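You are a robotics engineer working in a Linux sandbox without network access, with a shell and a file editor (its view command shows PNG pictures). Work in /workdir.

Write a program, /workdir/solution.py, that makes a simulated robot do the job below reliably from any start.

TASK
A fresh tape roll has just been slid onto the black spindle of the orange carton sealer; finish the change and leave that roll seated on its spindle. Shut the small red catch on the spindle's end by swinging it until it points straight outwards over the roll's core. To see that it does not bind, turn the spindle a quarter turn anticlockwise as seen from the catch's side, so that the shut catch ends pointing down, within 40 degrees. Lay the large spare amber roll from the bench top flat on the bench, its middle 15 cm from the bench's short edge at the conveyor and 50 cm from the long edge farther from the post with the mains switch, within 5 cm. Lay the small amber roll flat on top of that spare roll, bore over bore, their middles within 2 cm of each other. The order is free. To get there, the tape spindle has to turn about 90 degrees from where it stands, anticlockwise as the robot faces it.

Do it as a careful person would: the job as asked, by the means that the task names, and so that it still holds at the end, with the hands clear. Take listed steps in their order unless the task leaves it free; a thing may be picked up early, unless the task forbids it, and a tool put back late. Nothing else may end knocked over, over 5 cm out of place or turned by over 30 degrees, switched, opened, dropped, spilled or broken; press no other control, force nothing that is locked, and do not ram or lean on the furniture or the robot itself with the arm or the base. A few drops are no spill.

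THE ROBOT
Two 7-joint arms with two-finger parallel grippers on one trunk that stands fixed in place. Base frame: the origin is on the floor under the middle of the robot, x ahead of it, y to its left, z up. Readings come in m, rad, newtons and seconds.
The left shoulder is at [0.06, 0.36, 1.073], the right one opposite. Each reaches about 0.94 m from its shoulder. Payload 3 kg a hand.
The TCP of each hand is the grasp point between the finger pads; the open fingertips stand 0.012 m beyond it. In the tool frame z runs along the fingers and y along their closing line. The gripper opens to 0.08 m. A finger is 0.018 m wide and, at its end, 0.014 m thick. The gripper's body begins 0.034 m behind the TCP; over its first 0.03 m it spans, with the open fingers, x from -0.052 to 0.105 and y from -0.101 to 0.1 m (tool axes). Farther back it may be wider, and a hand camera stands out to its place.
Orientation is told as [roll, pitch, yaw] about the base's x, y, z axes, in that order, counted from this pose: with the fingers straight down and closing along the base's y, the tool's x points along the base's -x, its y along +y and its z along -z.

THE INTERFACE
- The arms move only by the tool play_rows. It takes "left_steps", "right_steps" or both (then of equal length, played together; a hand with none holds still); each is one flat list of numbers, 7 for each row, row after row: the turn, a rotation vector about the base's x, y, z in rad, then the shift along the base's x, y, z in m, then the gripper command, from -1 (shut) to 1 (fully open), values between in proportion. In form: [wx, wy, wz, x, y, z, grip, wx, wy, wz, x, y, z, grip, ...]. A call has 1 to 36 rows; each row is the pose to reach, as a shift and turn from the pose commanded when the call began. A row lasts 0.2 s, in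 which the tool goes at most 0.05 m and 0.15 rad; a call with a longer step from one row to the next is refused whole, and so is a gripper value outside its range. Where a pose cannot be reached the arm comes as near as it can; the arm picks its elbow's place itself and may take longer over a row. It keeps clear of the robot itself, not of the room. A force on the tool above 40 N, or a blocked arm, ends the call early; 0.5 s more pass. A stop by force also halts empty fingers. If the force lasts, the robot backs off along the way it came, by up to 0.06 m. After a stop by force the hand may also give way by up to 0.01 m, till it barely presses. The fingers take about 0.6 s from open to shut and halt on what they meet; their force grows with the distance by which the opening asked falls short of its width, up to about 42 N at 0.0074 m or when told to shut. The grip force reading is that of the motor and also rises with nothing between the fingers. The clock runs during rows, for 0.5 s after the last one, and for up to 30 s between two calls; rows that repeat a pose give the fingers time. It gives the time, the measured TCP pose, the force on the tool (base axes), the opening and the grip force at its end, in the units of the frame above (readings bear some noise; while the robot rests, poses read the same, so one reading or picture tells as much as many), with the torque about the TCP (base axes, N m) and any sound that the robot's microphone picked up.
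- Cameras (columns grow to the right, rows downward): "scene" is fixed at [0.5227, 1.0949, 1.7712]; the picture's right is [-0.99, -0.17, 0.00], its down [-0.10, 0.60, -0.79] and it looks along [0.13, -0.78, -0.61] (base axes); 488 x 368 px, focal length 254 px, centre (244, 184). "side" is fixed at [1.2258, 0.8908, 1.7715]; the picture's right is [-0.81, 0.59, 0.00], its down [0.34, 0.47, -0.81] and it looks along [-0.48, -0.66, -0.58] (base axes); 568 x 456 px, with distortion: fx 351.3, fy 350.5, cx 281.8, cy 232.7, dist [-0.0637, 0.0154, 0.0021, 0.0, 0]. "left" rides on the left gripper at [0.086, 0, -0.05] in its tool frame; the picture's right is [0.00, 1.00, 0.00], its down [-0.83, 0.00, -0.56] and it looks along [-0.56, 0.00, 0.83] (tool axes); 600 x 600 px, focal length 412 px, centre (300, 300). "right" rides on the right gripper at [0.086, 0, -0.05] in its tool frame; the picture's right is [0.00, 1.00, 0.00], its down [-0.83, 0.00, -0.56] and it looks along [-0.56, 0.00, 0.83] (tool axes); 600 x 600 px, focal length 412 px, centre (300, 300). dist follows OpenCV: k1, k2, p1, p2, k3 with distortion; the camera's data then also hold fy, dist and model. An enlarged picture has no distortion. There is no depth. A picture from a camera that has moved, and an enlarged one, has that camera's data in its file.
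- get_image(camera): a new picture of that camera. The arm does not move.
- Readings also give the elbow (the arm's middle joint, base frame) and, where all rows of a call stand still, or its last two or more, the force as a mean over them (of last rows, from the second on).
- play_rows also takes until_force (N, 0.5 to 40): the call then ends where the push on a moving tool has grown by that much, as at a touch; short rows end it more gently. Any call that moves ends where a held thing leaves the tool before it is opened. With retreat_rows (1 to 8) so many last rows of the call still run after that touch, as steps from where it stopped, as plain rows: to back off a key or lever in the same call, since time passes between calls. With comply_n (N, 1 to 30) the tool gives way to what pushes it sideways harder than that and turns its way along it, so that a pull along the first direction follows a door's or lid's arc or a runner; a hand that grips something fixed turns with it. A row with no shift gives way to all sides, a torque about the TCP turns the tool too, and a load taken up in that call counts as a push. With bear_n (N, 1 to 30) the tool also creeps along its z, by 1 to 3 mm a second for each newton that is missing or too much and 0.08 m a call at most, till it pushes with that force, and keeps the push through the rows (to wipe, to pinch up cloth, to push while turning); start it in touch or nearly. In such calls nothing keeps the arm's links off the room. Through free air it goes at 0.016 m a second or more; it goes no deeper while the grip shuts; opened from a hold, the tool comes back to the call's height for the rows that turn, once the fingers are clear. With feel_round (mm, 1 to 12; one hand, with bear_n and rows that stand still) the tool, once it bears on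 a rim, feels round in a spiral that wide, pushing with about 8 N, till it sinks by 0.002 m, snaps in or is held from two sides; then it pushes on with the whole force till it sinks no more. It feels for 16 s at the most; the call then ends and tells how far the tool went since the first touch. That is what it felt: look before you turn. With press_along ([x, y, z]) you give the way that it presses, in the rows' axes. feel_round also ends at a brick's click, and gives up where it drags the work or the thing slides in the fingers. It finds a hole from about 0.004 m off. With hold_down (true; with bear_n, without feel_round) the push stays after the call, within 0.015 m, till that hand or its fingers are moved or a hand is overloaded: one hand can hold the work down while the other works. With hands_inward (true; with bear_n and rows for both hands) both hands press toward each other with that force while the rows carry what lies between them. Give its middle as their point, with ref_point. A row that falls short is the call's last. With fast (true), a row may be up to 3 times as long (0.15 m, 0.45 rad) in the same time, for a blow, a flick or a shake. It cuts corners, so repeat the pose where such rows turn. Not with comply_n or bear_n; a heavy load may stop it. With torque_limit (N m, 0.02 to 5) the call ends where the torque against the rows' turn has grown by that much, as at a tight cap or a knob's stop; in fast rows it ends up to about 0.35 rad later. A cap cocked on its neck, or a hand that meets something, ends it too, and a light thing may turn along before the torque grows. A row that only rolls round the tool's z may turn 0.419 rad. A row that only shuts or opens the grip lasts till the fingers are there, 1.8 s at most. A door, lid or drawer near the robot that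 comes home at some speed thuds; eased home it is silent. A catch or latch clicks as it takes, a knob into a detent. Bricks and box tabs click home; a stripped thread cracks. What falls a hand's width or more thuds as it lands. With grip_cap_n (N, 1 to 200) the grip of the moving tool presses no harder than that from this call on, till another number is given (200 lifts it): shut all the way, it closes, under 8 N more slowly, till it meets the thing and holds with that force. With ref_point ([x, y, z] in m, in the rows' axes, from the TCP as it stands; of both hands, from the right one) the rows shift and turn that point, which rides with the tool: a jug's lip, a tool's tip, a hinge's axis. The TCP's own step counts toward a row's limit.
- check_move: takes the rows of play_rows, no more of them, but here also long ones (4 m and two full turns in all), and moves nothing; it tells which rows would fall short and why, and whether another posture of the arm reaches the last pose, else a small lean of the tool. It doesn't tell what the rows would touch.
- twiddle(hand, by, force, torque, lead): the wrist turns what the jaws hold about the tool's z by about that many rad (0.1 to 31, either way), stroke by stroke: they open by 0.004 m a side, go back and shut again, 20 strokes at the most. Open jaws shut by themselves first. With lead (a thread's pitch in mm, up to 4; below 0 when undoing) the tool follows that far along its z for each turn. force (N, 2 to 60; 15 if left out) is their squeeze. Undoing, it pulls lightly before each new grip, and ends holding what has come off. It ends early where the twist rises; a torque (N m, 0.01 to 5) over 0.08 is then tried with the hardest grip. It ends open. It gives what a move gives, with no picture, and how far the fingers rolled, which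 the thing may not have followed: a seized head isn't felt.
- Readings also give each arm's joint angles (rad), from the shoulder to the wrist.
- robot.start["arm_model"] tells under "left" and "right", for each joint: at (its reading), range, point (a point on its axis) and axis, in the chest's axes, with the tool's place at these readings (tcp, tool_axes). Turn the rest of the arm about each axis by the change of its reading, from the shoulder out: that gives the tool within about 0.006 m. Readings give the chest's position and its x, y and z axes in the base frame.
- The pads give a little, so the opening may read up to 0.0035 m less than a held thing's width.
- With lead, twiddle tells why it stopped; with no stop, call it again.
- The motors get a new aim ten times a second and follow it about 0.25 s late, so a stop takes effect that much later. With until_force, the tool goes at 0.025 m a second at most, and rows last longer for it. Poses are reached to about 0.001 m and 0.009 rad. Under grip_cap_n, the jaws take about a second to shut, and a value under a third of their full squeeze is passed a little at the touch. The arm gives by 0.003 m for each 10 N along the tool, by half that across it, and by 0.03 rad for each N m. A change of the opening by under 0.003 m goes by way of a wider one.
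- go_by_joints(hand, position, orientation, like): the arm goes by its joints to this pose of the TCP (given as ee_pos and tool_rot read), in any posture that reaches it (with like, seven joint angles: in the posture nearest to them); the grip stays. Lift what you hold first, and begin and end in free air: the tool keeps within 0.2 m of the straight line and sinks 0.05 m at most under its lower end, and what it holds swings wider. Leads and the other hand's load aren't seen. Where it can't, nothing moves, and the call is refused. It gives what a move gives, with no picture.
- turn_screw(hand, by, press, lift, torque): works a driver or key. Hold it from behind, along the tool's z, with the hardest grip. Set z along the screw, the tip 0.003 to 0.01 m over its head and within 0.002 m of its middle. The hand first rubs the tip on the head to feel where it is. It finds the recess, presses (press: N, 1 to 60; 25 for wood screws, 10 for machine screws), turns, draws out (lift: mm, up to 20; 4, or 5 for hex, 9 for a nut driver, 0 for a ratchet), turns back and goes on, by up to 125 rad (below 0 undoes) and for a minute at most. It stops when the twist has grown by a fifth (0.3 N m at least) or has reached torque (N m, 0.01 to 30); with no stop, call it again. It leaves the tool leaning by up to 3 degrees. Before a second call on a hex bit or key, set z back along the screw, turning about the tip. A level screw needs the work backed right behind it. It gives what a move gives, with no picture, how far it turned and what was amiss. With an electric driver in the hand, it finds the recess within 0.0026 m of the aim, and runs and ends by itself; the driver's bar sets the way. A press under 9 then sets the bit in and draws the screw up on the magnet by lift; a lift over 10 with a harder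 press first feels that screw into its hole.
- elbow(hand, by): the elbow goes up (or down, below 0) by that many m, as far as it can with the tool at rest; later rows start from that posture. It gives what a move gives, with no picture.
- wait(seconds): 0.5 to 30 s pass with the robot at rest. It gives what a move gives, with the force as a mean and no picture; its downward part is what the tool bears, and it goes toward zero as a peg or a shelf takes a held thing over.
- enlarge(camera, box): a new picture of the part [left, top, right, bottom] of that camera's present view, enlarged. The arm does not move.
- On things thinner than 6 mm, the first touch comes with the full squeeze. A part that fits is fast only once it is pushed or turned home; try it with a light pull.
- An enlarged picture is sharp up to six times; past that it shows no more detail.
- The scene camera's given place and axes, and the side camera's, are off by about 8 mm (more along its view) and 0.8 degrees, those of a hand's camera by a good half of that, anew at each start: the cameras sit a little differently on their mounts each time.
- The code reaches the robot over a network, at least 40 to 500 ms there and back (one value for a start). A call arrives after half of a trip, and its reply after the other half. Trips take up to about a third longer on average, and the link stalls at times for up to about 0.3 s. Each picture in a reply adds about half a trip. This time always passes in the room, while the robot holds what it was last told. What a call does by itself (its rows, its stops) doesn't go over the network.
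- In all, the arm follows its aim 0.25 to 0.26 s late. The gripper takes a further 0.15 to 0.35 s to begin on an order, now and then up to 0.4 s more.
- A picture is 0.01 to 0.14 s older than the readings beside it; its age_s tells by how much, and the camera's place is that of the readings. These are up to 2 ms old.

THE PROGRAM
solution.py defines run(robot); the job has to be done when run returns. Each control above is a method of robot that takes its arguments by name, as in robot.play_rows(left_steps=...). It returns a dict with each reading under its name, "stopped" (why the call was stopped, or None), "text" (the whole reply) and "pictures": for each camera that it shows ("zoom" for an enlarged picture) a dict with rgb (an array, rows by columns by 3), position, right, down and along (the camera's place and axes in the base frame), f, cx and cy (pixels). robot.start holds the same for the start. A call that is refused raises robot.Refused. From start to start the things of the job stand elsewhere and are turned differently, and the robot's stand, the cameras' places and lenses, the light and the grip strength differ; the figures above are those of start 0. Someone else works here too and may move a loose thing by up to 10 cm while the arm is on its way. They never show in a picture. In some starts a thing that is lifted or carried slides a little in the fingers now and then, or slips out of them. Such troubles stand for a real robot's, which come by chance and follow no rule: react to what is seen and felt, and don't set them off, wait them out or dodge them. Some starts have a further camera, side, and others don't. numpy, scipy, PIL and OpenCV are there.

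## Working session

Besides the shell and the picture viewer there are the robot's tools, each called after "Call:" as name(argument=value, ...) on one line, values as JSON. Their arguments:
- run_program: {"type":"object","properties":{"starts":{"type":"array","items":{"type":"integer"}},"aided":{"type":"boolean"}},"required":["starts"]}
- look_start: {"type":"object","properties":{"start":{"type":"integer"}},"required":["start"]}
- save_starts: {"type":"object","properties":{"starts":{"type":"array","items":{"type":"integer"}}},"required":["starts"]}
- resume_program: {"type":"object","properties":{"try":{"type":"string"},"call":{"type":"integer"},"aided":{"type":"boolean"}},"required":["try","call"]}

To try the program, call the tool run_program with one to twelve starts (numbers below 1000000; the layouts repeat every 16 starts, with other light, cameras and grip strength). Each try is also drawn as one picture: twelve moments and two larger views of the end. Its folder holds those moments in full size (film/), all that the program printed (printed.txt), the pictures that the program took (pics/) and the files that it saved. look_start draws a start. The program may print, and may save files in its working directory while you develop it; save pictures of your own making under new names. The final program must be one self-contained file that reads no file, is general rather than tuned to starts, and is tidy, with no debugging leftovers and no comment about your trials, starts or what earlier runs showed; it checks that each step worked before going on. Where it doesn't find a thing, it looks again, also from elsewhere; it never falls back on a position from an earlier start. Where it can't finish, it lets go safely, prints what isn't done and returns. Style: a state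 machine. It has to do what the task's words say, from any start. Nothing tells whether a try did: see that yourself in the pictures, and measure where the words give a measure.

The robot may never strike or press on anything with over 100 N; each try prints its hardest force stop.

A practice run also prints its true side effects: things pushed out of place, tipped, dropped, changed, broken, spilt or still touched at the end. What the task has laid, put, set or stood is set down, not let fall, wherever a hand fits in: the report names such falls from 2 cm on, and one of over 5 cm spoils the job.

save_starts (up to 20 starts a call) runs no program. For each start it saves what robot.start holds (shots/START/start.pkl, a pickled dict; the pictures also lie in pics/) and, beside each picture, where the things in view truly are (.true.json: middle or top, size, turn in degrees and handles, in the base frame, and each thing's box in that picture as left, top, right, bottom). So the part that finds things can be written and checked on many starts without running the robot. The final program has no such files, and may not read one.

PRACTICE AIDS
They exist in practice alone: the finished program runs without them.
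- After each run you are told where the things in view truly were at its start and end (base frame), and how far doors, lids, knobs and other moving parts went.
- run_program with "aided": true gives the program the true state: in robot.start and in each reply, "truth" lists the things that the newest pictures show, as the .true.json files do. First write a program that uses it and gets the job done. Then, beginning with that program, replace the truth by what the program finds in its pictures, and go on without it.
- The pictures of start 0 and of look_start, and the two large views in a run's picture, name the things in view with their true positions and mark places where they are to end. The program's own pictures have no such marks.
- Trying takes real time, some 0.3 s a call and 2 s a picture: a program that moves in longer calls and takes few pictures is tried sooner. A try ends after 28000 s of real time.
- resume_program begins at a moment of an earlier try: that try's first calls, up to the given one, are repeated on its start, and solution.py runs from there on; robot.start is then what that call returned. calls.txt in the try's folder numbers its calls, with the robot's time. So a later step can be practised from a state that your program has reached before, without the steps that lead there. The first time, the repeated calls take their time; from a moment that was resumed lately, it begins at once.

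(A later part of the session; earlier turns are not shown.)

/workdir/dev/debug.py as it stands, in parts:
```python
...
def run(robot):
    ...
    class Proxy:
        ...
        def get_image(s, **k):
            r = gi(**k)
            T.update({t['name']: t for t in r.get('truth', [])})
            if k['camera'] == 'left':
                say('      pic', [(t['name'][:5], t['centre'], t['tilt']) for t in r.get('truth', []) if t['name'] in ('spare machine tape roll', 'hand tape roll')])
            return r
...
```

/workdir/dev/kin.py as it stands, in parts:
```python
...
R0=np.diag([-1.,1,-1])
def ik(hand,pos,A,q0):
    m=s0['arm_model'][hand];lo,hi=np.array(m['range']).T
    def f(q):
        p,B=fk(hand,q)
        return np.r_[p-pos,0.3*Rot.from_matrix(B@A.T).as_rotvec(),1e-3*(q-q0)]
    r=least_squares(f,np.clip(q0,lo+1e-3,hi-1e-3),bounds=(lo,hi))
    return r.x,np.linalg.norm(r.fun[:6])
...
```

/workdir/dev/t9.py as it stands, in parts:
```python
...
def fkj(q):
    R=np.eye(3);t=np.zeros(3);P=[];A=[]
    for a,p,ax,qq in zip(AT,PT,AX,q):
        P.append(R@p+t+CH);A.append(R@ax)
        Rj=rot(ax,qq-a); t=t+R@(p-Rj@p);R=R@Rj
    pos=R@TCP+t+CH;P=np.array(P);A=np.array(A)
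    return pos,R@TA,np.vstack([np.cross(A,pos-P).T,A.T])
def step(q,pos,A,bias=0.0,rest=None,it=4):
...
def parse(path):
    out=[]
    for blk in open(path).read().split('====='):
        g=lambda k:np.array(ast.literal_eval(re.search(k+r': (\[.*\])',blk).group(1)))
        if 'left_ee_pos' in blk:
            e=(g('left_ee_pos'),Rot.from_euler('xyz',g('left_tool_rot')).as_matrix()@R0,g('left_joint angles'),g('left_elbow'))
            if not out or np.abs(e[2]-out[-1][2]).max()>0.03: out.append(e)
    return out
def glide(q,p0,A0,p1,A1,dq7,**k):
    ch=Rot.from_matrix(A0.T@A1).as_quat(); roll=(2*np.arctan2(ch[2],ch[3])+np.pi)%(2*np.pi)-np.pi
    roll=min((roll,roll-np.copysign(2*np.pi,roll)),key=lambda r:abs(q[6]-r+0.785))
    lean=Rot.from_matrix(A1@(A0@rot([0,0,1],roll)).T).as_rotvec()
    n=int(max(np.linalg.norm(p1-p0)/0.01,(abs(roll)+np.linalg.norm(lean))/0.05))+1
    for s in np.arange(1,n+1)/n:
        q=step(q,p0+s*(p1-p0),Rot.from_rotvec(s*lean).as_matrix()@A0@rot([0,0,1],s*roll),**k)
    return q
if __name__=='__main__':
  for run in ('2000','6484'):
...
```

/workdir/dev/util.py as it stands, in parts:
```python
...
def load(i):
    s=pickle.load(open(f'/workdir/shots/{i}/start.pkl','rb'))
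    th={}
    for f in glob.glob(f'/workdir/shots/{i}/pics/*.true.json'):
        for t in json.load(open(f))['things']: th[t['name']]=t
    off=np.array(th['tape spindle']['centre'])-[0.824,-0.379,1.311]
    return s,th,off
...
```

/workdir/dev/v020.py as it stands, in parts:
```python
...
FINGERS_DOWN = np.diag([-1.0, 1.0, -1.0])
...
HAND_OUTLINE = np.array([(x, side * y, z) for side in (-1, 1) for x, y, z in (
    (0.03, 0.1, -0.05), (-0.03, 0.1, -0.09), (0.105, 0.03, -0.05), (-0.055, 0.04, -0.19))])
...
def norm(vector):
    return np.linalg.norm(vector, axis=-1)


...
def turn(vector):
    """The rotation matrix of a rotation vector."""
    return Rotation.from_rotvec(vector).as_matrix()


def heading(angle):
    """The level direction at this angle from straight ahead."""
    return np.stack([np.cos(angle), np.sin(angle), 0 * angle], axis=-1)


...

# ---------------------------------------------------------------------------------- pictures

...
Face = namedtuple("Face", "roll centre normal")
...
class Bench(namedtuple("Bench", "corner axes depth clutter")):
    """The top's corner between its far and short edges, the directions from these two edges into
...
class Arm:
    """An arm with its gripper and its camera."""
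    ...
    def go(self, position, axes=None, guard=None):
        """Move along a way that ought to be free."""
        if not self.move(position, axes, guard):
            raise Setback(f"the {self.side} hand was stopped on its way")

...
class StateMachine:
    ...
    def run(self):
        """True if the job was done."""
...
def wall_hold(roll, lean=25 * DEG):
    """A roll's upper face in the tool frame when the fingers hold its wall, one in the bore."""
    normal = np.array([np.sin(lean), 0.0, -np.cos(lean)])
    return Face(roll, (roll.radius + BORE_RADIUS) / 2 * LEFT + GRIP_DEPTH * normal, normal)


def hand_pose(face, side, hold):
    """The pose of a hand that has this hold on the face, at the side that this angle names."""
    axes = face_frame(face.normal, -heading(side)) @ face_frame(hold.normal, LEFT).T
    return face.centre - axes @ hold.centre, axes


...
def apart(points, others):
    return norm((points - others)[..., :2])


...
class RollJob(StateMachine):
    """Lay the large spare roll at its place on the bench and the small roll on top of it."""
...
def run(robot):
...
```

View /workdir/start0/pics/000_side.png

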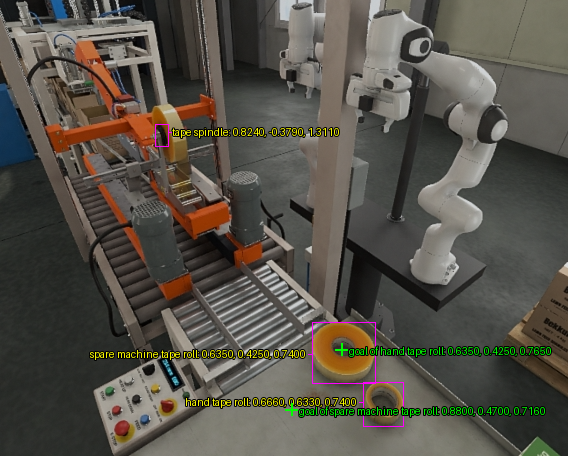

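```bash
cd /workdir/dev; cat > dry.py <<'EOF'
"""Kinematic dry run of RollJob: true places instead of pictures, the robot's own kind of IK."""
import sys, importlib.util, io, contextlib, copy, time
from t9 import *
from scipy.spatial import cKDTree
def module(path):
    sp=importlib.util.spec_from_file_location('sol',path); S=importlib.util.module_from_spec(sp); sp.loader.exec_module(S); return S
LAY=[load(i) for i in range(16)]
class Fake:
    class Refused(Exception): pass
    def __init__(s,S,lay,rng,wild,slide):
        st,th,off=LAY[lay]; s.S=S; s.rng=rng; s.slide=slide
        s.start={k:v for k,v in st.items() if k!='pictures'}
        s.q=np.array(st['left_joint angles'],float); s.off=off*[1,1,0]
        s.corner=np.array([1.38,0.32,0.716])+s.off
        s.rolls={S.LARGE:np.r_[th['spare machine tape roll']['centre'][:2],0.764],S.SMALL:np.r_[th['hand tape roll']['centre'][:2],0.764]}
        for _ in range(wild): s.shove()
        s.first=copy.deepcopy(s.rolls)
        s.held=None; s.gap=0.08; s.qs=[]; s.short=0; s.calls=0; s.trace=[]; s.joints=0; s.low=[]; s.grips=0
    def shove(s):
        S=s.S; r=[S.LARGE,S.SMALL][s.rng.integers(2)]; o=S.SMALL if r is S.LARGE else S.LARGE
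        for _ in range(100):
            p=s.rolls[r]+s.rng.uniform(0.03,0.1)*S.heading(np.array(s.rng.uniform(0,6.3)))
            if p[0]-r.radius>0.486+s.off[0] and p[1]-r.radius>0.29+s.off[1] and p[1]+r.radius<0.93+s.off[1] and S.apart(p,s.rolls[o])>0.162:
                s.rolls[r]=p; return
    def face(s,r):
        S=s.S
        if s.held and s.held.roll is r:
            p,A,_=fkj(s.q); return S.Face(r,p+A@s.held.centre,A@s.held.normal)
        return S.Face(r,s.rolls[r].copy(),S.UP)
    def support(s,f):
        o=s.S.SMALL if f.roll is s.S.LARGE else s.S.LARGE
        return s.rolls[o][2]+0.048 if s.S.apart(f.centre,s.rolls[o])<0.158 and s.rolls[o][2]<f.centre[2]-0.03 else 0.764
    def reply(s,stopped=None):
        p,A,_=fkj(s.q); s.trace.append((p.round(3),s.q.round(2)))
        return {'left_ee_pos':p,'left_tool_rot':Rot.from_matrix(A@R0).as_euler('xyz'),'left_ft_force':[0,0,0.],'left_finger_gap':s.gap,'left_joint angles':list(s.q),'stopped':stopped}
    def play_rows(s,left_steps,until_force=None):
        S=s.S; s.calls+=1
        rows=np.reshape(left_steps,(-1,7)); p0,A0,_=fkj(s.q); last=np.zeros(6)
        assert len(rows)<=36
        for r in rows:
            d=np.linalg.norm(r[3:6]-last[3:]); a=(Rot.from_rotvec(r[:3])*Rot.from_rotvec(last[:3]).inv()).magnitude()
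            if d>0.05 or a>0.15: raise s.Refused('long row')
            last=r[:6]
            A=Rot.from_rotvec(r[:3]).as_matrix()@A0
            for _ in range(2):
                s.q=step(s.q,p0+r[3:6],A,it=1)
            s.qs.append(s.q); p,B,_=fkj(s.q)
            if p[2]<0.9: s.low.append((p+S.HAND_OUTLINE@B.T)-s.corner)
            if s.held and until_force and r[5]<-0.002:
                f=s.face(s.held.roll)
                if f.centre[2]<s.support(f)+0.001: return s.reply('touch')
        if np.linalg.norm(p-p0-r[3:6])>0.003: s.short+=1
        want=(r[6]+1)*0.04
        if s.held:
            if want>s.held.roll.radius-S.BORE_RADIUS+0.006:
                f=s.face(s.held.roll); s.rolls[f.roll]=np.r_[f.centre[:2],s.support(f)]; s.fall=f.centre[2]-s.support(f); s.held=None; s.gap=want
                if s.fall>0.02: print('FALL')
            elif p[2]-p0[2]>0.01 or np.linalg.norm(p-p0)>0.02:
                if s.rng.random()<s.slide:
                    T=S.turn(s.rng.choice([-1,1])*s.rng.uniform(4,12)*S.DEG*S.LEFT); n=T@s.held.normal
                    if -0.1<n[0]<0.75: s.held=S.Face(s.held.roll,T@s.held.centre,n)
        else:
            s.gap=want
            if want<0.001:
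                for k,c in s.rolls.items():
                    if abs(c[2]-0.013-p[2])<0.006 and abs(S.apart(p,c)-(k.radius+S.BORE_RADIUS)/2)<0.008:
                        s.held=S.Face(k,B.T@(c-p),B.T@S.UP); s.gap=k.radius-S.BORE_RADIUS; s.grips+=1
        return s.reply()
    def go_by_joints(s,hand,position,orientation,like):
        q,e=ik('left',np.array(position),Rot.from_euler('xyz',orientation).as_matrix()@R0,np.array(like)); s.joints+=1
        if e>1e-3: raise s.Refused('no posture')
        s.q=q; return s.reply()
def trial(S,seed,wild=0,slide=0.0,verbose=False):
    rng=np.random.default_rng(seed); R=Fake(S,seed%16,rng,wild,slide)
    class V:
        origin=np.zeros(3); held=False
        def of_held_thing(s,*a): s.held=True; return s
    S.Arm.look=lambda self:V()
    S.find_large_face=lambda *a:R.face(S.LARGE)
    S.calibrate=lambda sg:(np.zeros(6),R.face(S.LARGE),1.0)
    S.find_spare_roll=lambda *a:R.face(S.LARGE)
    S.find_small_roll=lambda *a:R.face(S.SMALL)
    S.fit_face=lambda v,g,*a:(R.held if v.held else R.face(g.roll),1.0)
    g=np.array([(x,y) for x in np.arange(0.53,1.3,0.01) for y in np.arange(0.95,1.2,0.01)])+R.off[:2]
    S.find_bench=lambda *a:S.Bench(R.corner,np.array([[-1.,0,0],[0,1,0]]),0.896,cKDTree(g))
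    out=io.StringIO()
    with contextlib.redirect_stdout(out):
        arm=S.Arm(R,'left'); arm.go(arm.position+(0.45-arm.position[1])*S.LEFT); done=S.RollJob(arm).run()
    goal=R.corner+[-0.5,0.15,0]; Q=np.array(R.qs); low=np.vstack(R.low) if R.low else np.zeros((1,3))
    over=low[low[:,1]<0]
    res=dict(seed=seed,done=done,eL=S.apart(R.rolls[S.LARGE],goal),eS=S.apart(R.rolls[S.LARGE],R.rolls[S.SMALL]),q6=Q[:,5].min(),q5=np.abs(Q[:,4]).max(),q4=Q[:,3].min(),q7=Q[:,6].min(),q7h=Q[:,6].max(),short=R.short,calls=R.calls,grips=R.grips,msgs=out.getvalue().strip().split('\n')[:2] if out.getvalue() else [],first=[v[:2].round(2).tolist() for v in R.first.values()],over=(over[:,1].min(),over[:,2].min()) if len(over) else (0,1))
    if verbose:
        for t in R.trace: print(*t)
    return res
def work(a): return trial(work.S,*a)
if __name__=='__main__':
    from multiprocessing import Pool
    work.S=module(sys.argv[1]); n=int(sys.argv[2]); wild=int(sys.argv[3]); slide=float(sys.argv[4])
    if n<0: print(trial(work.S,-n,wild,slide,True)); sys.exit()
    with Pool(2) as P: res=P.map(work,[(i,wild,slide) for i in range(n)])
    bad=[r for r in res if not r['done'] or r['msgs']]
    print('n',n,'failed',sum(not r['done'] for r in res),'with setbacks',len(bad),'q6<0.1:',sum(r['q6']<0.1 for r in res),'short',sum(r['short']>0 for r in res))
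    for k in 'q6 q5 q4 q7 q7h eL eS calls grips'.split(): print('  ',k,np.percentile([r[k] for r in res],[0,5,50,95,100]).round(3).tolist())
    print('   overhang',min(r['over'][0] for r in res),'lowest',min(r['over'][1] for r in res))
    for r in (bad or sorted(res,key=lambda r:r['q6']))[:int(sys.argv[5]) if len(sys.argv)>5 else 5]: print(r['seed'],r['done'],r['first'],'q6 %.2f q5 %.2f q4 %.2f'%(r['q6'],r['q5'],r['q4']),r['msgs'])
EOF
export OMP_NUM_THREADS=1; time python3 dry.py v020.py 16 0 0; time python3 dry.py v020.py 96 1 0.3
```

```text
n 16 failed 0 with setbacks 0 q6<0.1: 16 short 0
   q6 [-0.312, -0.311, -0.115, 0.006, 0.044]
   q5 [0.319, 0.36, 0.695, 1.848, 1.889]
   q4 [0.84, 0.849, 1.111, 1.126, 1.127]
   q7 [-3.648, -3.299, -2.821, -2.668, -2.6]
   q7h [0.263, 0.322, 0.493, 0.634, 0.638]
   eL [0.0, 0.0, 0.0, 0.0, 0.0]
   eS [0.0, 0.0, 0.0, 0.0, 0.0]
   calls [46.0, 46.0, 47.0, 48.0, 48.0]
   grips [2.0, 2.0, 2.0, 2.0, 2.0]
   overhang 0 lowest 1
15 True [[0.61, 0.37], [0.54, 0.62]] q6 -0.31 q5 1.65 q4 1.11 []
9 True [[0.66, 0.38], [0.59, 0.58]] q6 -0.31 q5 1.16 q4 1.11 []
12 True [[0.63, 0.44], [0.61, 0.68]] q6 -0.23 q5 0.86 q4 1.13 []
14 True [[0.6, 0.4], [0.58, 0.67]] q6 -0.23 q5 1.89 q4 1.12 []
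3 True [[0.64, 0.41], [0.69, 0.66]] q6 -0.17 q5 0.60 q4 1.13 []
n 96 failed 5 with setbacks 9 q6<0.1: 93 short 10
   q6 [-0.576, -0.388, -0.145, 0.076, 0.239]
   q5 [0.299, 0.319, 0.774, 1.93, 2.368]
   q4 [0.105, 0.216, 1.093, 1.127, 1.128]
   q7 [-3.648, -3.648, -2.856, -2.656, -2.6]
   q7h [0.207, 0.271, 0.471, 0.638, 0.638]
   eL [0.0, 0.0, 0.0, 0.001, 0.027]
   eS [0.0, 0.0, 0.0, 0.002, 0.27]
   calls [38.0, 47.0, 50.0, 63.0, 98.0]
   grips [1.0, 2.0, 2.0, 2.0, 3.0]
   overhang -0.27856031038863716 lowest -0.01647403730551411
1 False [[0.72, 0.48], [0.69, 0.68]] q6 -0.03 q5 0.30 q4 0.21 []
4 True [[0.73, 0.42], [0.72, 0.66]] q6 0.07 q5 0.85 q4 0.42 ['carry: the left arm does not reach its aim']
6 True [[0.66, 0.54], [0.71, 0.75]] q6 -0.14 q5 0.66 q4 0.64 ['carry: the left arm does not reach its aim']
17 False [[0.66, 0.41], [0.66, 0.67]] q6 -0.13 q5 0.54 q4 0.22 []
33 True [[0.66, 0.41], [0.75, 0.65]] q6 -0.57 q5 0.64 q4 0.10 ['carry: the left arm does not reach its aim', 'recover: the left arm does not reach its aim']
real	0m12.461s
user	0m17.347s
sys	0m0.380s

real	0m53.840s
user	1m39.405s
sys	0m0.255s
```

```bash
cd /workdir/dev; cat > t10.py <<'EOF'
from dry import *
S=module('v020.py')
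def family(pos,A,q):
    q,_=ik('left',pos,A,q); out=[]
    for sgn in (1,-1):
        qq=q.copy(); prev=None; L=[]
        for k in range(60):
            J=fkj(qq)[2]; n=np.linalg.svd(J)[2][-1]
            n=n*np.sign(n@prev if prev is not None else sgn*n[2]); prev=n
            qq=step(qq+0.05*n,pos,A)
            if k%10==9: L.append(qq)
        out=out+[q]+L if sgn==1 else L[::-1]+out
    return out
for roll,c,side in ((S.LARGE,(0.6,0.42),135),(S.SMALL,(0.54,0.62),135),(S.LARGE,(0.93,0.47),135)):
    pos,A=S.hand_pose(S.Face(roll,np.r_[c,0.764],S.UP),side*S.DEG,S.wall_hold(roll))
    print(roll.name,c)
    for q in family(pos,A,np.array([-0.5,0.7,0.4,2,-0.5,0.4,-2.1])):
        P=fk('left',q,True)[2]; print('  ',q,'elbow',P[3],'wrist',P[5])
EOF
python3 t10.py
```

```text
large roll (0.6, 0.42)
   [ 0.34  0.75 -0.52  1.99 -2.86 -0.16  0.52] elbow [0.33 0.31 1.26] wrist [0.57 0.43 0.97]
   [ 0.34  0.74 -0.56  2.02 -2.61 -0.15  0.24] elbow [0.32 0.31 1.26] wrist [0.56 0.45 0.97]
   [ 0.31  0.71 -0.59  2.09 -2.29 -0.13 -0.14] elbow [0.32 0.32 1.27] wrist [0.54 0.47 0.98]
   [ 0.22  0.65 -0.52  2.17 -2.   -0.06 -0.5 ] elbow [0.31 0.35 1.28] wrist [0.51 0.49 0.97]
   [-0.05  0.57 -0.26  2.23 -1.87  0.09 -0.74] elbow [0.3  0.39 1.29] wrist [0.49 0.49 0.97]
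   [-0.37  0.55  0.06  2.26 -1.86  0.23 -0.86] elbow [0.28 0.44 1.3 ] wrist [0.48 0.49 0.96]
   [-0.7   0.59  0.39  2.28 -1.87  0.39 -0.95] elbow [0.26 0.49 1.29] wrist [0.47 0.49 0.96]
   [-1.01  0.7   0.7   2.31 -1.92  0.57 -1.04] elbow [0.24 0.54 1.28] wrist [0.46 0.49 0.96]
   [-1.28  0.9   0.96  2.33 -1.99  0.8  -1.15] elbow [0.2  0.61 1.23] wrist [0.45 0.49 0.95]
   [-1.48  1.18  1.13  2.37 -2.09  1.06 -1.28] elbow [0.16 0.66 1.16] wrist [0.44 0.48 0.95]
   [-1.62  1.5   1.23  2.4  -2.23  1.32 -1.44] elbow [0.12 0.68 1.07] wrist [0.43 0.48 0.94]
   [-1.71  1.73  1.26  2.42 -2.35  1.49 -1.56] elbow [0.1  0.68 1.  ] wrist [0.43 0.47 0.94]
   [-1.71  1.73  1.26  2.42 -2.35  1.49 -1.56] elbow [0.1  0.68 1.  ] wrist [0.43 0.47 0.94]
small roll (0.54, 0.62)
   [-0.38  0.69 -0.22  1.94 -2.86 -0.1   0.  ] elbow [0.3  0.47 1.26] wrist [0.5  0.65 0.98]
   [-0.38  0.69 -0.22  1.94 -2.86 -0.1   0.  ] elbow [0.3  0.47 1.26] wrist [0.5  0.65 0.98]
   [-0.39  0.69 -0.22  1.94 -2.84 -0.1  -0.04] elbow [0.3  0.48 1.26] wrist [0.5  0.65 0.98]
   [-0.45  0.67 -0.21  1.98 -2.52 -0.08 -0.41] elbow [0.29 0.49 1.27] wrist [0.47 0.67 0.97]
   [-0.58  0.65 -0.11  2.05 -2.24 -0.02 -0.77] elbow [0.27 0.51 1.28] wrist [0.44 0.67 0.97]
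   [-0.83  0.63  0.12  2.12 -2.06  0.1  -1.06] elbow [0.24 0.54 1.28] wrist [0.42 0.67 0.96]
   [-1.13  0.67  0.42  2.17 -2.    0.25 -1.25] elbow [0.2  0.58 1.27] wrist [0.4  0.67 0.95]
   [-1.43  0.79  0.71  2.21 -2.    0.43 -1.41] elbow [0.15 0.62 1.25] wrist [0.39 0.66 0.94]
   [-1.68  1.    0.96  2.24 -2.05  0.66 -1.56] elbow [0.09 0.66 1.2 ] wrist [0.38 0.65 0.94]
   [-1.88  1.28  1.13  2.28 -2.13  0.92 -1.72] elbow [0.04 0.68 1.13] wrist [0.38 0.64 0.93]
   [-2.02  1.61  1.23  2.32 -2.26  1.18 -1.89] elbow [-0.01  0.68  1.03] wrist [0.37 0.63 0.93]
   [-2.07  1.73  1.25  2.33 -2.32  1.27 -1.96] elbow [-0.02  0.67  1.  ] wrist [0.37 0.63 0.92]
   [-2.07  1.73  1.25  2.33 -2.32  1.27 -1.96] elbow [-0.02  0.67  1.  ] wrist [0.37 0.63 0.92]
large roll (0.93, 0.47)
   [ 0.37  1.73 -1.4   0.84  1.45  0.91 -2.78] elbow [0.38 0.32 1.01] wrist [0.75 0.43 0.92]
   [ 0.34  1.65 -1.19  0.85  1.21  0.82 -2.76] elbow [0.38 0.33 1.02] wrist [0.74 0.43 0.9 ]
   [ 0.27  1.52 -0.9   0.88  0.86  0.71 -2.69] elbow [0.38 0.34 1.04] wrist [0.74 0.43 0.91]
   [ 0.17  1.41 -0.63  0.91  0.49  0.62 -2.58] elbow [0.39 0.35 1.06] wrist [0.74 0.44 0.91]
   [ 0.05  1.33 -0.38  0.93  0.11  0.58 -2.43] elbow [0.39 0.38 1.07] wrist [0.73 0.46 0.91]
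   [-0.1   1.3  -0.13  0.92 -0.26  0.59 -2.27] elbow [0.38 0.4  1.08] wrist [0.73 0.47 0.91]
   [-0.24  1.31  0.14  0.9  -0.62  0.65 -2.14] elbow [0.38 0.43 1.08] wrist [0.74 0.48 0.92]
   [-0.39  1.36  0.44  0.87 -0.97  0.74 -2.05] elbow [0.37 0.45 1.07] wrist [0.74 0.49 0.92]
   [-0.51  1.45  0.75  0.84 -1.31  0.86 -2.  ] elbow [0.37 0.47 1.05] wrist [0.74 0.49 0.92]
   [-0.6   1.57  1.07  0.84 -1.64  0.99 -1.99] elbow [0.36 0.48 1.03] wrist [0.74 0.49 0.92]
   [-0.66  1.72  1.38  0.85 -1.96  1.12 -2.01] elbow [0.36 0.49 1.01] wrist [0.74 0.49 0.92]
   [-0.67  1.73  1.47  0.86 -2.05  1.15 -2.02] elbow [0.35 0.49 1.02] wrist [0.74 0.49 0.94]
   [-0.67  1.73  1.47  0.86 -2.05  1.15 -2.02] elbow [0.35 0.49 1.02] wrist [0.74 0.49 0.94]
```

```bash
cd /workdir/dev; cat > t11.py <<'EOF'
from dry import *
import t10
S=t10.S
pos=np.array([0.48,0.56,1.303]);A=S.FINGERS_DOWN@S.turn(-0.05*S.LEFT)
def family(pos,A,q,n=90):
    q,_=ik('left',pos,A,q); out=[]
    qq=q.copy(); prev=None; L=[q]
    for k in range(n):
        J=fkj(qq)[2]; v=np.linalg.svd(J)[2][-1]
        v=v*np.sign(v@prev if prev is not None else -v[0]); prev=v
        qq=step(qq+0.05*v,pos,A)
        if k%10==9: L.append(qq)
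    return L
print('=====')
for q in family(pos,A,np.array([-0.3,-0.3,-0.1,1.8,0,1.6,-0.4])):
    print(q,'elbow',fk('left',q,True)[2][3])
    for roll,c in ((S.LARGE,(0.6,0.42)),(S.SMALL,(0.54,0.62))):
        p1,A1=S.hand_pose(S.Face(roll,np.r_[c,0.764],S.UP),135*S.DEG,S.wall_hold(roll))
        q1=glide(q,pos,A,p1+[0,0,.22],A1,0); q2=glide(q1,p1+[0,0,.22],A1,p1,A1,0)
        p3,A3=S.hand_pose(S.Face(roll,np.r_[0.93,0.47,0.784],S.UP),135*S.DEG,S.wall_hold(roll))
        q3=glide(q2,p1,A1,p3,A3,0)
        print('      ',q1,q2,q3)
EOF
python3 t11.py | sed -n '/=====/,$p'
```

```text
=====
[-0.31 -0.29 -0.12  1.79 -0.01  1.59 -0.42] elbow [0.05 0.37 1.4 ]
       [-0.07 -0.08 -0.16  2.56 -0.7   0.37 -1.97] [-0.03  0.58 -0.28  2.23 -1.87  0.08 -0.73] [-0.29  1.26  0.22  0.94 -0.72  0.68 -2.11]
       [-0.13 -0.01 -0.48  2.52 -0.38  0.21 -2.61] [-0.25  0.67 -0.34  2.41 -0.24 -0.34 -2.59] [-0.01  1.36 -0.28  0.77 -0.03  0.69 -2.35]
[-0.69 -0.29  0.19  1.79  0.08  1.59 -0.5 ] elbow [0.06 0.34 1.4 ]
       [-0.46 -0.09  0.23  2.56 -0.64  0.35 -2.01] [-0.41  0.55  0.1   2.26 -1.86  0.25 -0.87] [-0.38  1.29  0.39  0.92 -0.92  0.73 -2.06]
       [-0.52 -0.01 -0.08  2.52 -0.37  0.21 -2.62] [-0.1   0.73 -0.57  2.36 -0.69 -0.37 -2.12] [-0.13  1.35 -0.01  0.76 -0.38  0.71 -2.24]
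[-1.07 -0.33  0.48  1.79  0.18  1.61 -0.59] elbow [0.08 0.31 1.4 ]
       [-0.84 -0.11  0.62  2.57 -0.55  0.33 -2.08] [-0.76  0.6   0.45  2.29 -1.88  0.42 -0.97] [-0.47  1.35  0.61  0.9  -1.15  0.81 -2.01]
       [-0.88 -0.01  0.27  2.52 -0.36  0.21 -2.62] [-0.7   0.63 -0.01  2.09 -2.13  0.04 -0.94] [-0.28  1.38  0.33  0.73 -0.79  0.79 -2.13]
[-1.44 -0.43  0.74  1.78  0.32  1.64 -0.71] elbow [0.11 0.28 1.39]
       [-1.25 -0.18  1.05  2.59 -0.32  0.29 -2.24] [-1.1   0.75  0.79  2.32 -1.94  0.63 -1.07] [-0.56  1.43  0.85  0.89 -1.4   0.91 -1.98]
       [-1.23 -0.01  0.62  2.52 -0.36  0.21 -2.63] [-0.97  0.64  0.26  2.14 -2.02  0.16 -1.16] [-0.36  1.43  0.56  0.7  -1.04  0.85 -2.09]
[-1.78 -0.61  0.9   1.76  0.51  1.73 -0.87] elbow [0.15 0.24 1.36]
       [-1.49 -0.35  1.37  2.6   0.22  0.28 -2.64] [-2.77 -0.66  2.7   2.49  0.2  -0.27 -2.5 ] [-2.86 -1.37  2.46  0.97  0.56  0.63 -2.62]
       [-1.73 -0.01  1.12  2.52 -0.33  0.2  -2.65] [-1.28  0.72  0.56  2.19 -1.99  0.33 -1.33] [-0.42  1.49  0.78  0.69 -1.28  0.93 -2.06]
[-2.06 -0.85  0.93  1.73  0.74  1.89 -1.05] elbow [0.22 0.21 1.32]
       [-1.61 -0.76  1.53  2.52  1.02  0.53 -3.19] [-2.11 -1.05  2.23  2.28  1.87  0.35 -3.65] [-2.79 -1.58  2.01  0.91  1.14  0.81 -2.77]
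       [-2.11 -0.34  1.63  2.49  0.72  0.28 -3.42] [-2.15 -1.73  1.9   2.31  2.23  1.14 -3.65] [-2.84 -1.73  1.69  0.69  1.39  0.96 -2.68]
[-2.31 -1.1   0.86  1.7   0.96  2.1  -1.21] elbow [0.28 0.21 1.27]
       [-1.68 -1.49  1.46  2.47  1.53  1.15 -3.39] [-1.76 -1.63  1.98  2.35  2.03  0.91 -3.43] [-2.74 -1.73  1.71  0.89  1.47  0.94 -2.8 ]
       [-2.12 -1.17  1.51  2.4   1.53  0.96 -3.65] [-2.15 -1.73  1.9   2.31  2.23  1.14 -3.65] [-2.84 -1.73  1.69  0.69  1.39  0.96 -2.68]
[-2.56 -1.32  0.72  1.66  1.18  2.34 -1.34] elbow [0.33 0.24 1.21]
       [-1.71 -1.73  1.41  2.47  1.65  1.37 -3.38] [-1.71 -1.73  1.96  2.36  2.07  0.99 -3.38] [-2.74 -1.73  1.71  0.89  1.47  0.94 -2.8 ]
       [-2.19 -1.73  1.39  2.41  1.82  1.48 -3.65] [-2.15 -1.73  1.9   2.31  2.23  1.14 -3.65] [-2.84 -1.73  1.69  0.69  1.39  0.96 -2.68]
[-2.81 -1.49  0.53  1.64  1.39  2.59 -1.42] elbow [0.37 0.3  1.17]
       [-1.71 -1.73  1.41  2.47  1.65  1.37 -3.38] [-1.71 -1.73  1.96  2.36  2.07  0.99 -3.38] [-2.74 -1.73  1.71  0.89  1.47  0.94 -2.8 ]
       [-2.19 -1.73  1.39  2.41  1.82  1.48 -3.65] [-2.15 -1.73  1.9   2.31  2.23  1.14 -3.65] [-2.84 -1.73  1.69  0.69  1.39  0.96 -2.68]
[-2.86 -1.53  0.47  1.64  1.46  2.66 -1.44] elbow [0.37 0.31 1.16]
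       [-1.71 -1.73  1.41  2.47  1.65  1.37 -3.38] [-1.71 -1.73  1.96  2.36  2.07  0.99 -3.38] [-2.74 -1.73  1.71  0.89  1.47  0.94 -2.8 ]
       [-2.19 -1.73  1.39  2.41  1.82  1.48 -3.65] [-2.15 -1.73  1.9   2.31  2.23  1.14 -3.65] [-2.84 -1.73  1.69  0.69  1.39  0.96 -2.68]
```

```bash
cd /workdir/dev; cat > t12.py <<'EOF'
from dry import *
S=module('v020.py')
for like in ([-1.2,0.5,0.9,2.3,-1.4,0.7,-1.6],[-1.4,0.8,1.1,2.3,-1.5,0.9,-1.6]):
    print(like)
    for roll,c,sd in ((S.LARGE,(0.59,0.42),135),(S.LARGE,(0.75,0.42),135),(S.LARGE,(0.9,0.42),135),(S.SMALL,(0.54,0.62),135),(S.SMALL,(0.54,0.82),135),(S.SMALL,(0.7,0.82),220),(S.SMALL,(0.54,0.4),135),(S.SMALL,(0.6,0.8),300),(S.LARGE,(0.6,0.4),340)):
        p1,A1=S.hand_pose(S.Face(roll,np.r_[c,0.764],S.UP),sd*S.DEG,S.wall_hold(roll))
        q1,e=ik('left',p1+[0,0,.22],A1,np.array(like)); q2=glide(q1,p1+[0,0,.22],A1,p1,A1,0)
        p3,A3=S.hand_pose(S.Face(roll,np.r_[0.93,0.47,0.784],S.UP),135*S.DEG,S.wall_hold(roll))
        q3=glide(q2,p1,A1,p3,A3,0)
        print('  ',c,sd,q1,q2,q3,fk('left',q2,True)[2][3])
EOF
python3 t12.py
```

```text
[-1.2, 0.5, 0.9, 2.3, -1.4, 0.7, -1.6]
   (0.59, 0.42) 135 [-0.84 -0.14  0.62  2.61 -0.51  0.31 -2.11] [-0.81  0.6   0.49  2.32 -1.91  0.43 -0.95] [-0.48  1.36  0.63  0.9  -1.18  0.82 -2.  ] [0.25 0.5  1.29]
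   (0.75, 0.42) 135 [-1.11  0.56  1.07  1.99 -1.15  0.81 -1.74] [-0.83  0.96  0.71  1.85 -1.64  0.68 -1.38] [-0.54  1.41  0.79  0.89 -1.34  0.89 -1.99] [0.3  0.54 1.2 ]
   (0.9, 0.42) 135 [-0.68  0.96  0.92  1.29 -1.19  1.06 -1.92] [-0.56  1.3   0.72  1.15 -1.39  0.82 -1.78] [-0.53  1.4   0.76  0.9  -1.31  0.87 -1.99] [0.36 0.48 1.1 ]
   (0.54, 0.62) 135 [-1.32 -0.01  0.71  2.52 -0.35  0.21 -2.63] [-1.04  0.65  0.32  2.15 -2.01  0.2  -1.2 ] [-0.37  1.44  0.61  0.7  -1.1   0.87 -2.08] [0.21 0.57 1.28]
   (0.54, 0.82) 135 [-1.91  0.71  1.15  1.99 -1.1   0.61 -2.5 ] [-1.59  1.04  0.72  1.81 -1.6   0.39 -2.14] [-0.46  1.53  0.91  0.68 -1.42  0.97 -2.05] [0.11 0.67 1.18]
   (0.7, 0.82) 220 [-0.94  0.91  0.73  1.14 -0.98  1.49 -1.06] [-0.88  1.24  0.61  1.08 -1.11  1.24 -0.93] [-0.43  1.49  0.8   0.69 -1.3   0.93 -2.06] [0.3  0.58 1.11]
   (0.54, 0.4) 135 [-0.6  -0.25  0.46  2.72 -0.48  0.33 -2.06] [-0.77  0.54  0.52  2.42 -1.97  0.47 -0.81] [-0.39  1.45  0.65  0.7  -1.14  0.88 -2.07] [0.25 0.49 1.31]
   (0.6, 0.8) 300 [-0.92  1.06  0.73  0.78 -0.58  1.89  0.11] [-0.91  1.34  0.66  0.84 -0.66  1.57  0.13] [-0.43  1.5   0.81  0.69 -1.31  0.93 -2.06] [0.3  0.58 1.08]
   (0.6, 0.4) 340 [-0.57  0.57  0.49  1.78 -2.86 -0.58 -2.22] [-0.11  1.36 -0.03  0.58 -2.86 -0.58 -2.07] [ 2.82 -1.27 -2.86  0.93 -0.78  0.69 -2.09] [0.38 0.4  1.06]
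[-1.4, 0.8, 1.1, 2.3, -1.5, 0.9, -1.6]
   (0.59, 0.42) 135 [-1.87  0.83  1.74  2.5  -1.46  1.03 -1.57] [-1.42  1.03  1.06  2.38 -2.05  0.93 -1.21] [-0.64  1.55  1.12  0.89 -1.68  1.03 -1.98] [0.18 0.64 1.2 ]
   (0.75, 0.42) 135 [-1.24  0.77  1.28  1.97 -1.34  0.99 -1.68] [-0.99  1.09  0.91  1.86 -1.77  0.84 -1.41] [-0.6   1.48  0.97  0.89 -1.52  0.96 -1.98] [0.28 0.58 1.17]
   (0.9, 0.42) 135 [-0.76  1.08  1.11  1.28 -1.37  1.16 -1.89] [-0.64  1.39  0.91  1.15 -1.57  0.93 -1.77] [-0.59  1.47  0.95  0.89 -1.5   0.95 -1.98] [0.36 0.5  1.08]
   (0.54, 0.62) 135 [-2.15  0.85  1.61  2.4  -1.47  0.86 -1.97] [-1.77  1.11  1.04  2.26 -2.08  0.77 -1.62] [-0.51  1.63  1.22  0.68 -1.73  1.07 -2.05] [0.07 0.67 1.18]
   (0.54, 0.82) 135 [-2.    0.91  1.32  1.97 -1.31  0.78 -2.42] [-1.76  1.2   0.93  1.81 -1.75  0.58 -2.17] [-0.5   1.6   1.12  0.68 -1.64  1.04 -2.05] [0.07 0.68 1.14]
   (0.7, 0.82) 220 [-1.04  1.01  0.96  1.12 -1.17  1.59 -1.02] [-0.98  1.32  0.82  1.07 -1.31  1.34 -0.9 ] [-0.47  1.55  0.97  0.68 -1.48  0.98 -2.05] [0.29 0.59 1.1 ]
   (0.54, 0.4) 135 [-1.91  0.9   1.84  2.61 -1.48  1.12 -1.48] [-1.43  1.03  1.1   2.49 -2.09  1.   -1.11] [-0.51  1.61  1.17  0.68 -1.68  1.05 -2.05] [0.17 0.64 1.2 ]
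   (0.6, 0.8) 300 [-0.98  1.13  0.95  0.77 -0.77  1.94  0.16] [-0.98  1.41  0.86  0.83 -0.86  1.63  0.17] [-0.47  1.54  0.96  0.68 -1.47  0.98 -2.05] [0.29 0.59 1.07]
   (0.6, 0.4) 340 [-0.57  0.57  0.49  1.78 -2.86 -0.58 -2.22] [-0.11  1.36 -0.03  0.58 -2.86 -0.58 -2.07] [ 2.82 -1.27 -2.86  0.93 -0.78  0.69 -2.09] [0.38 0.4  1.06]
```

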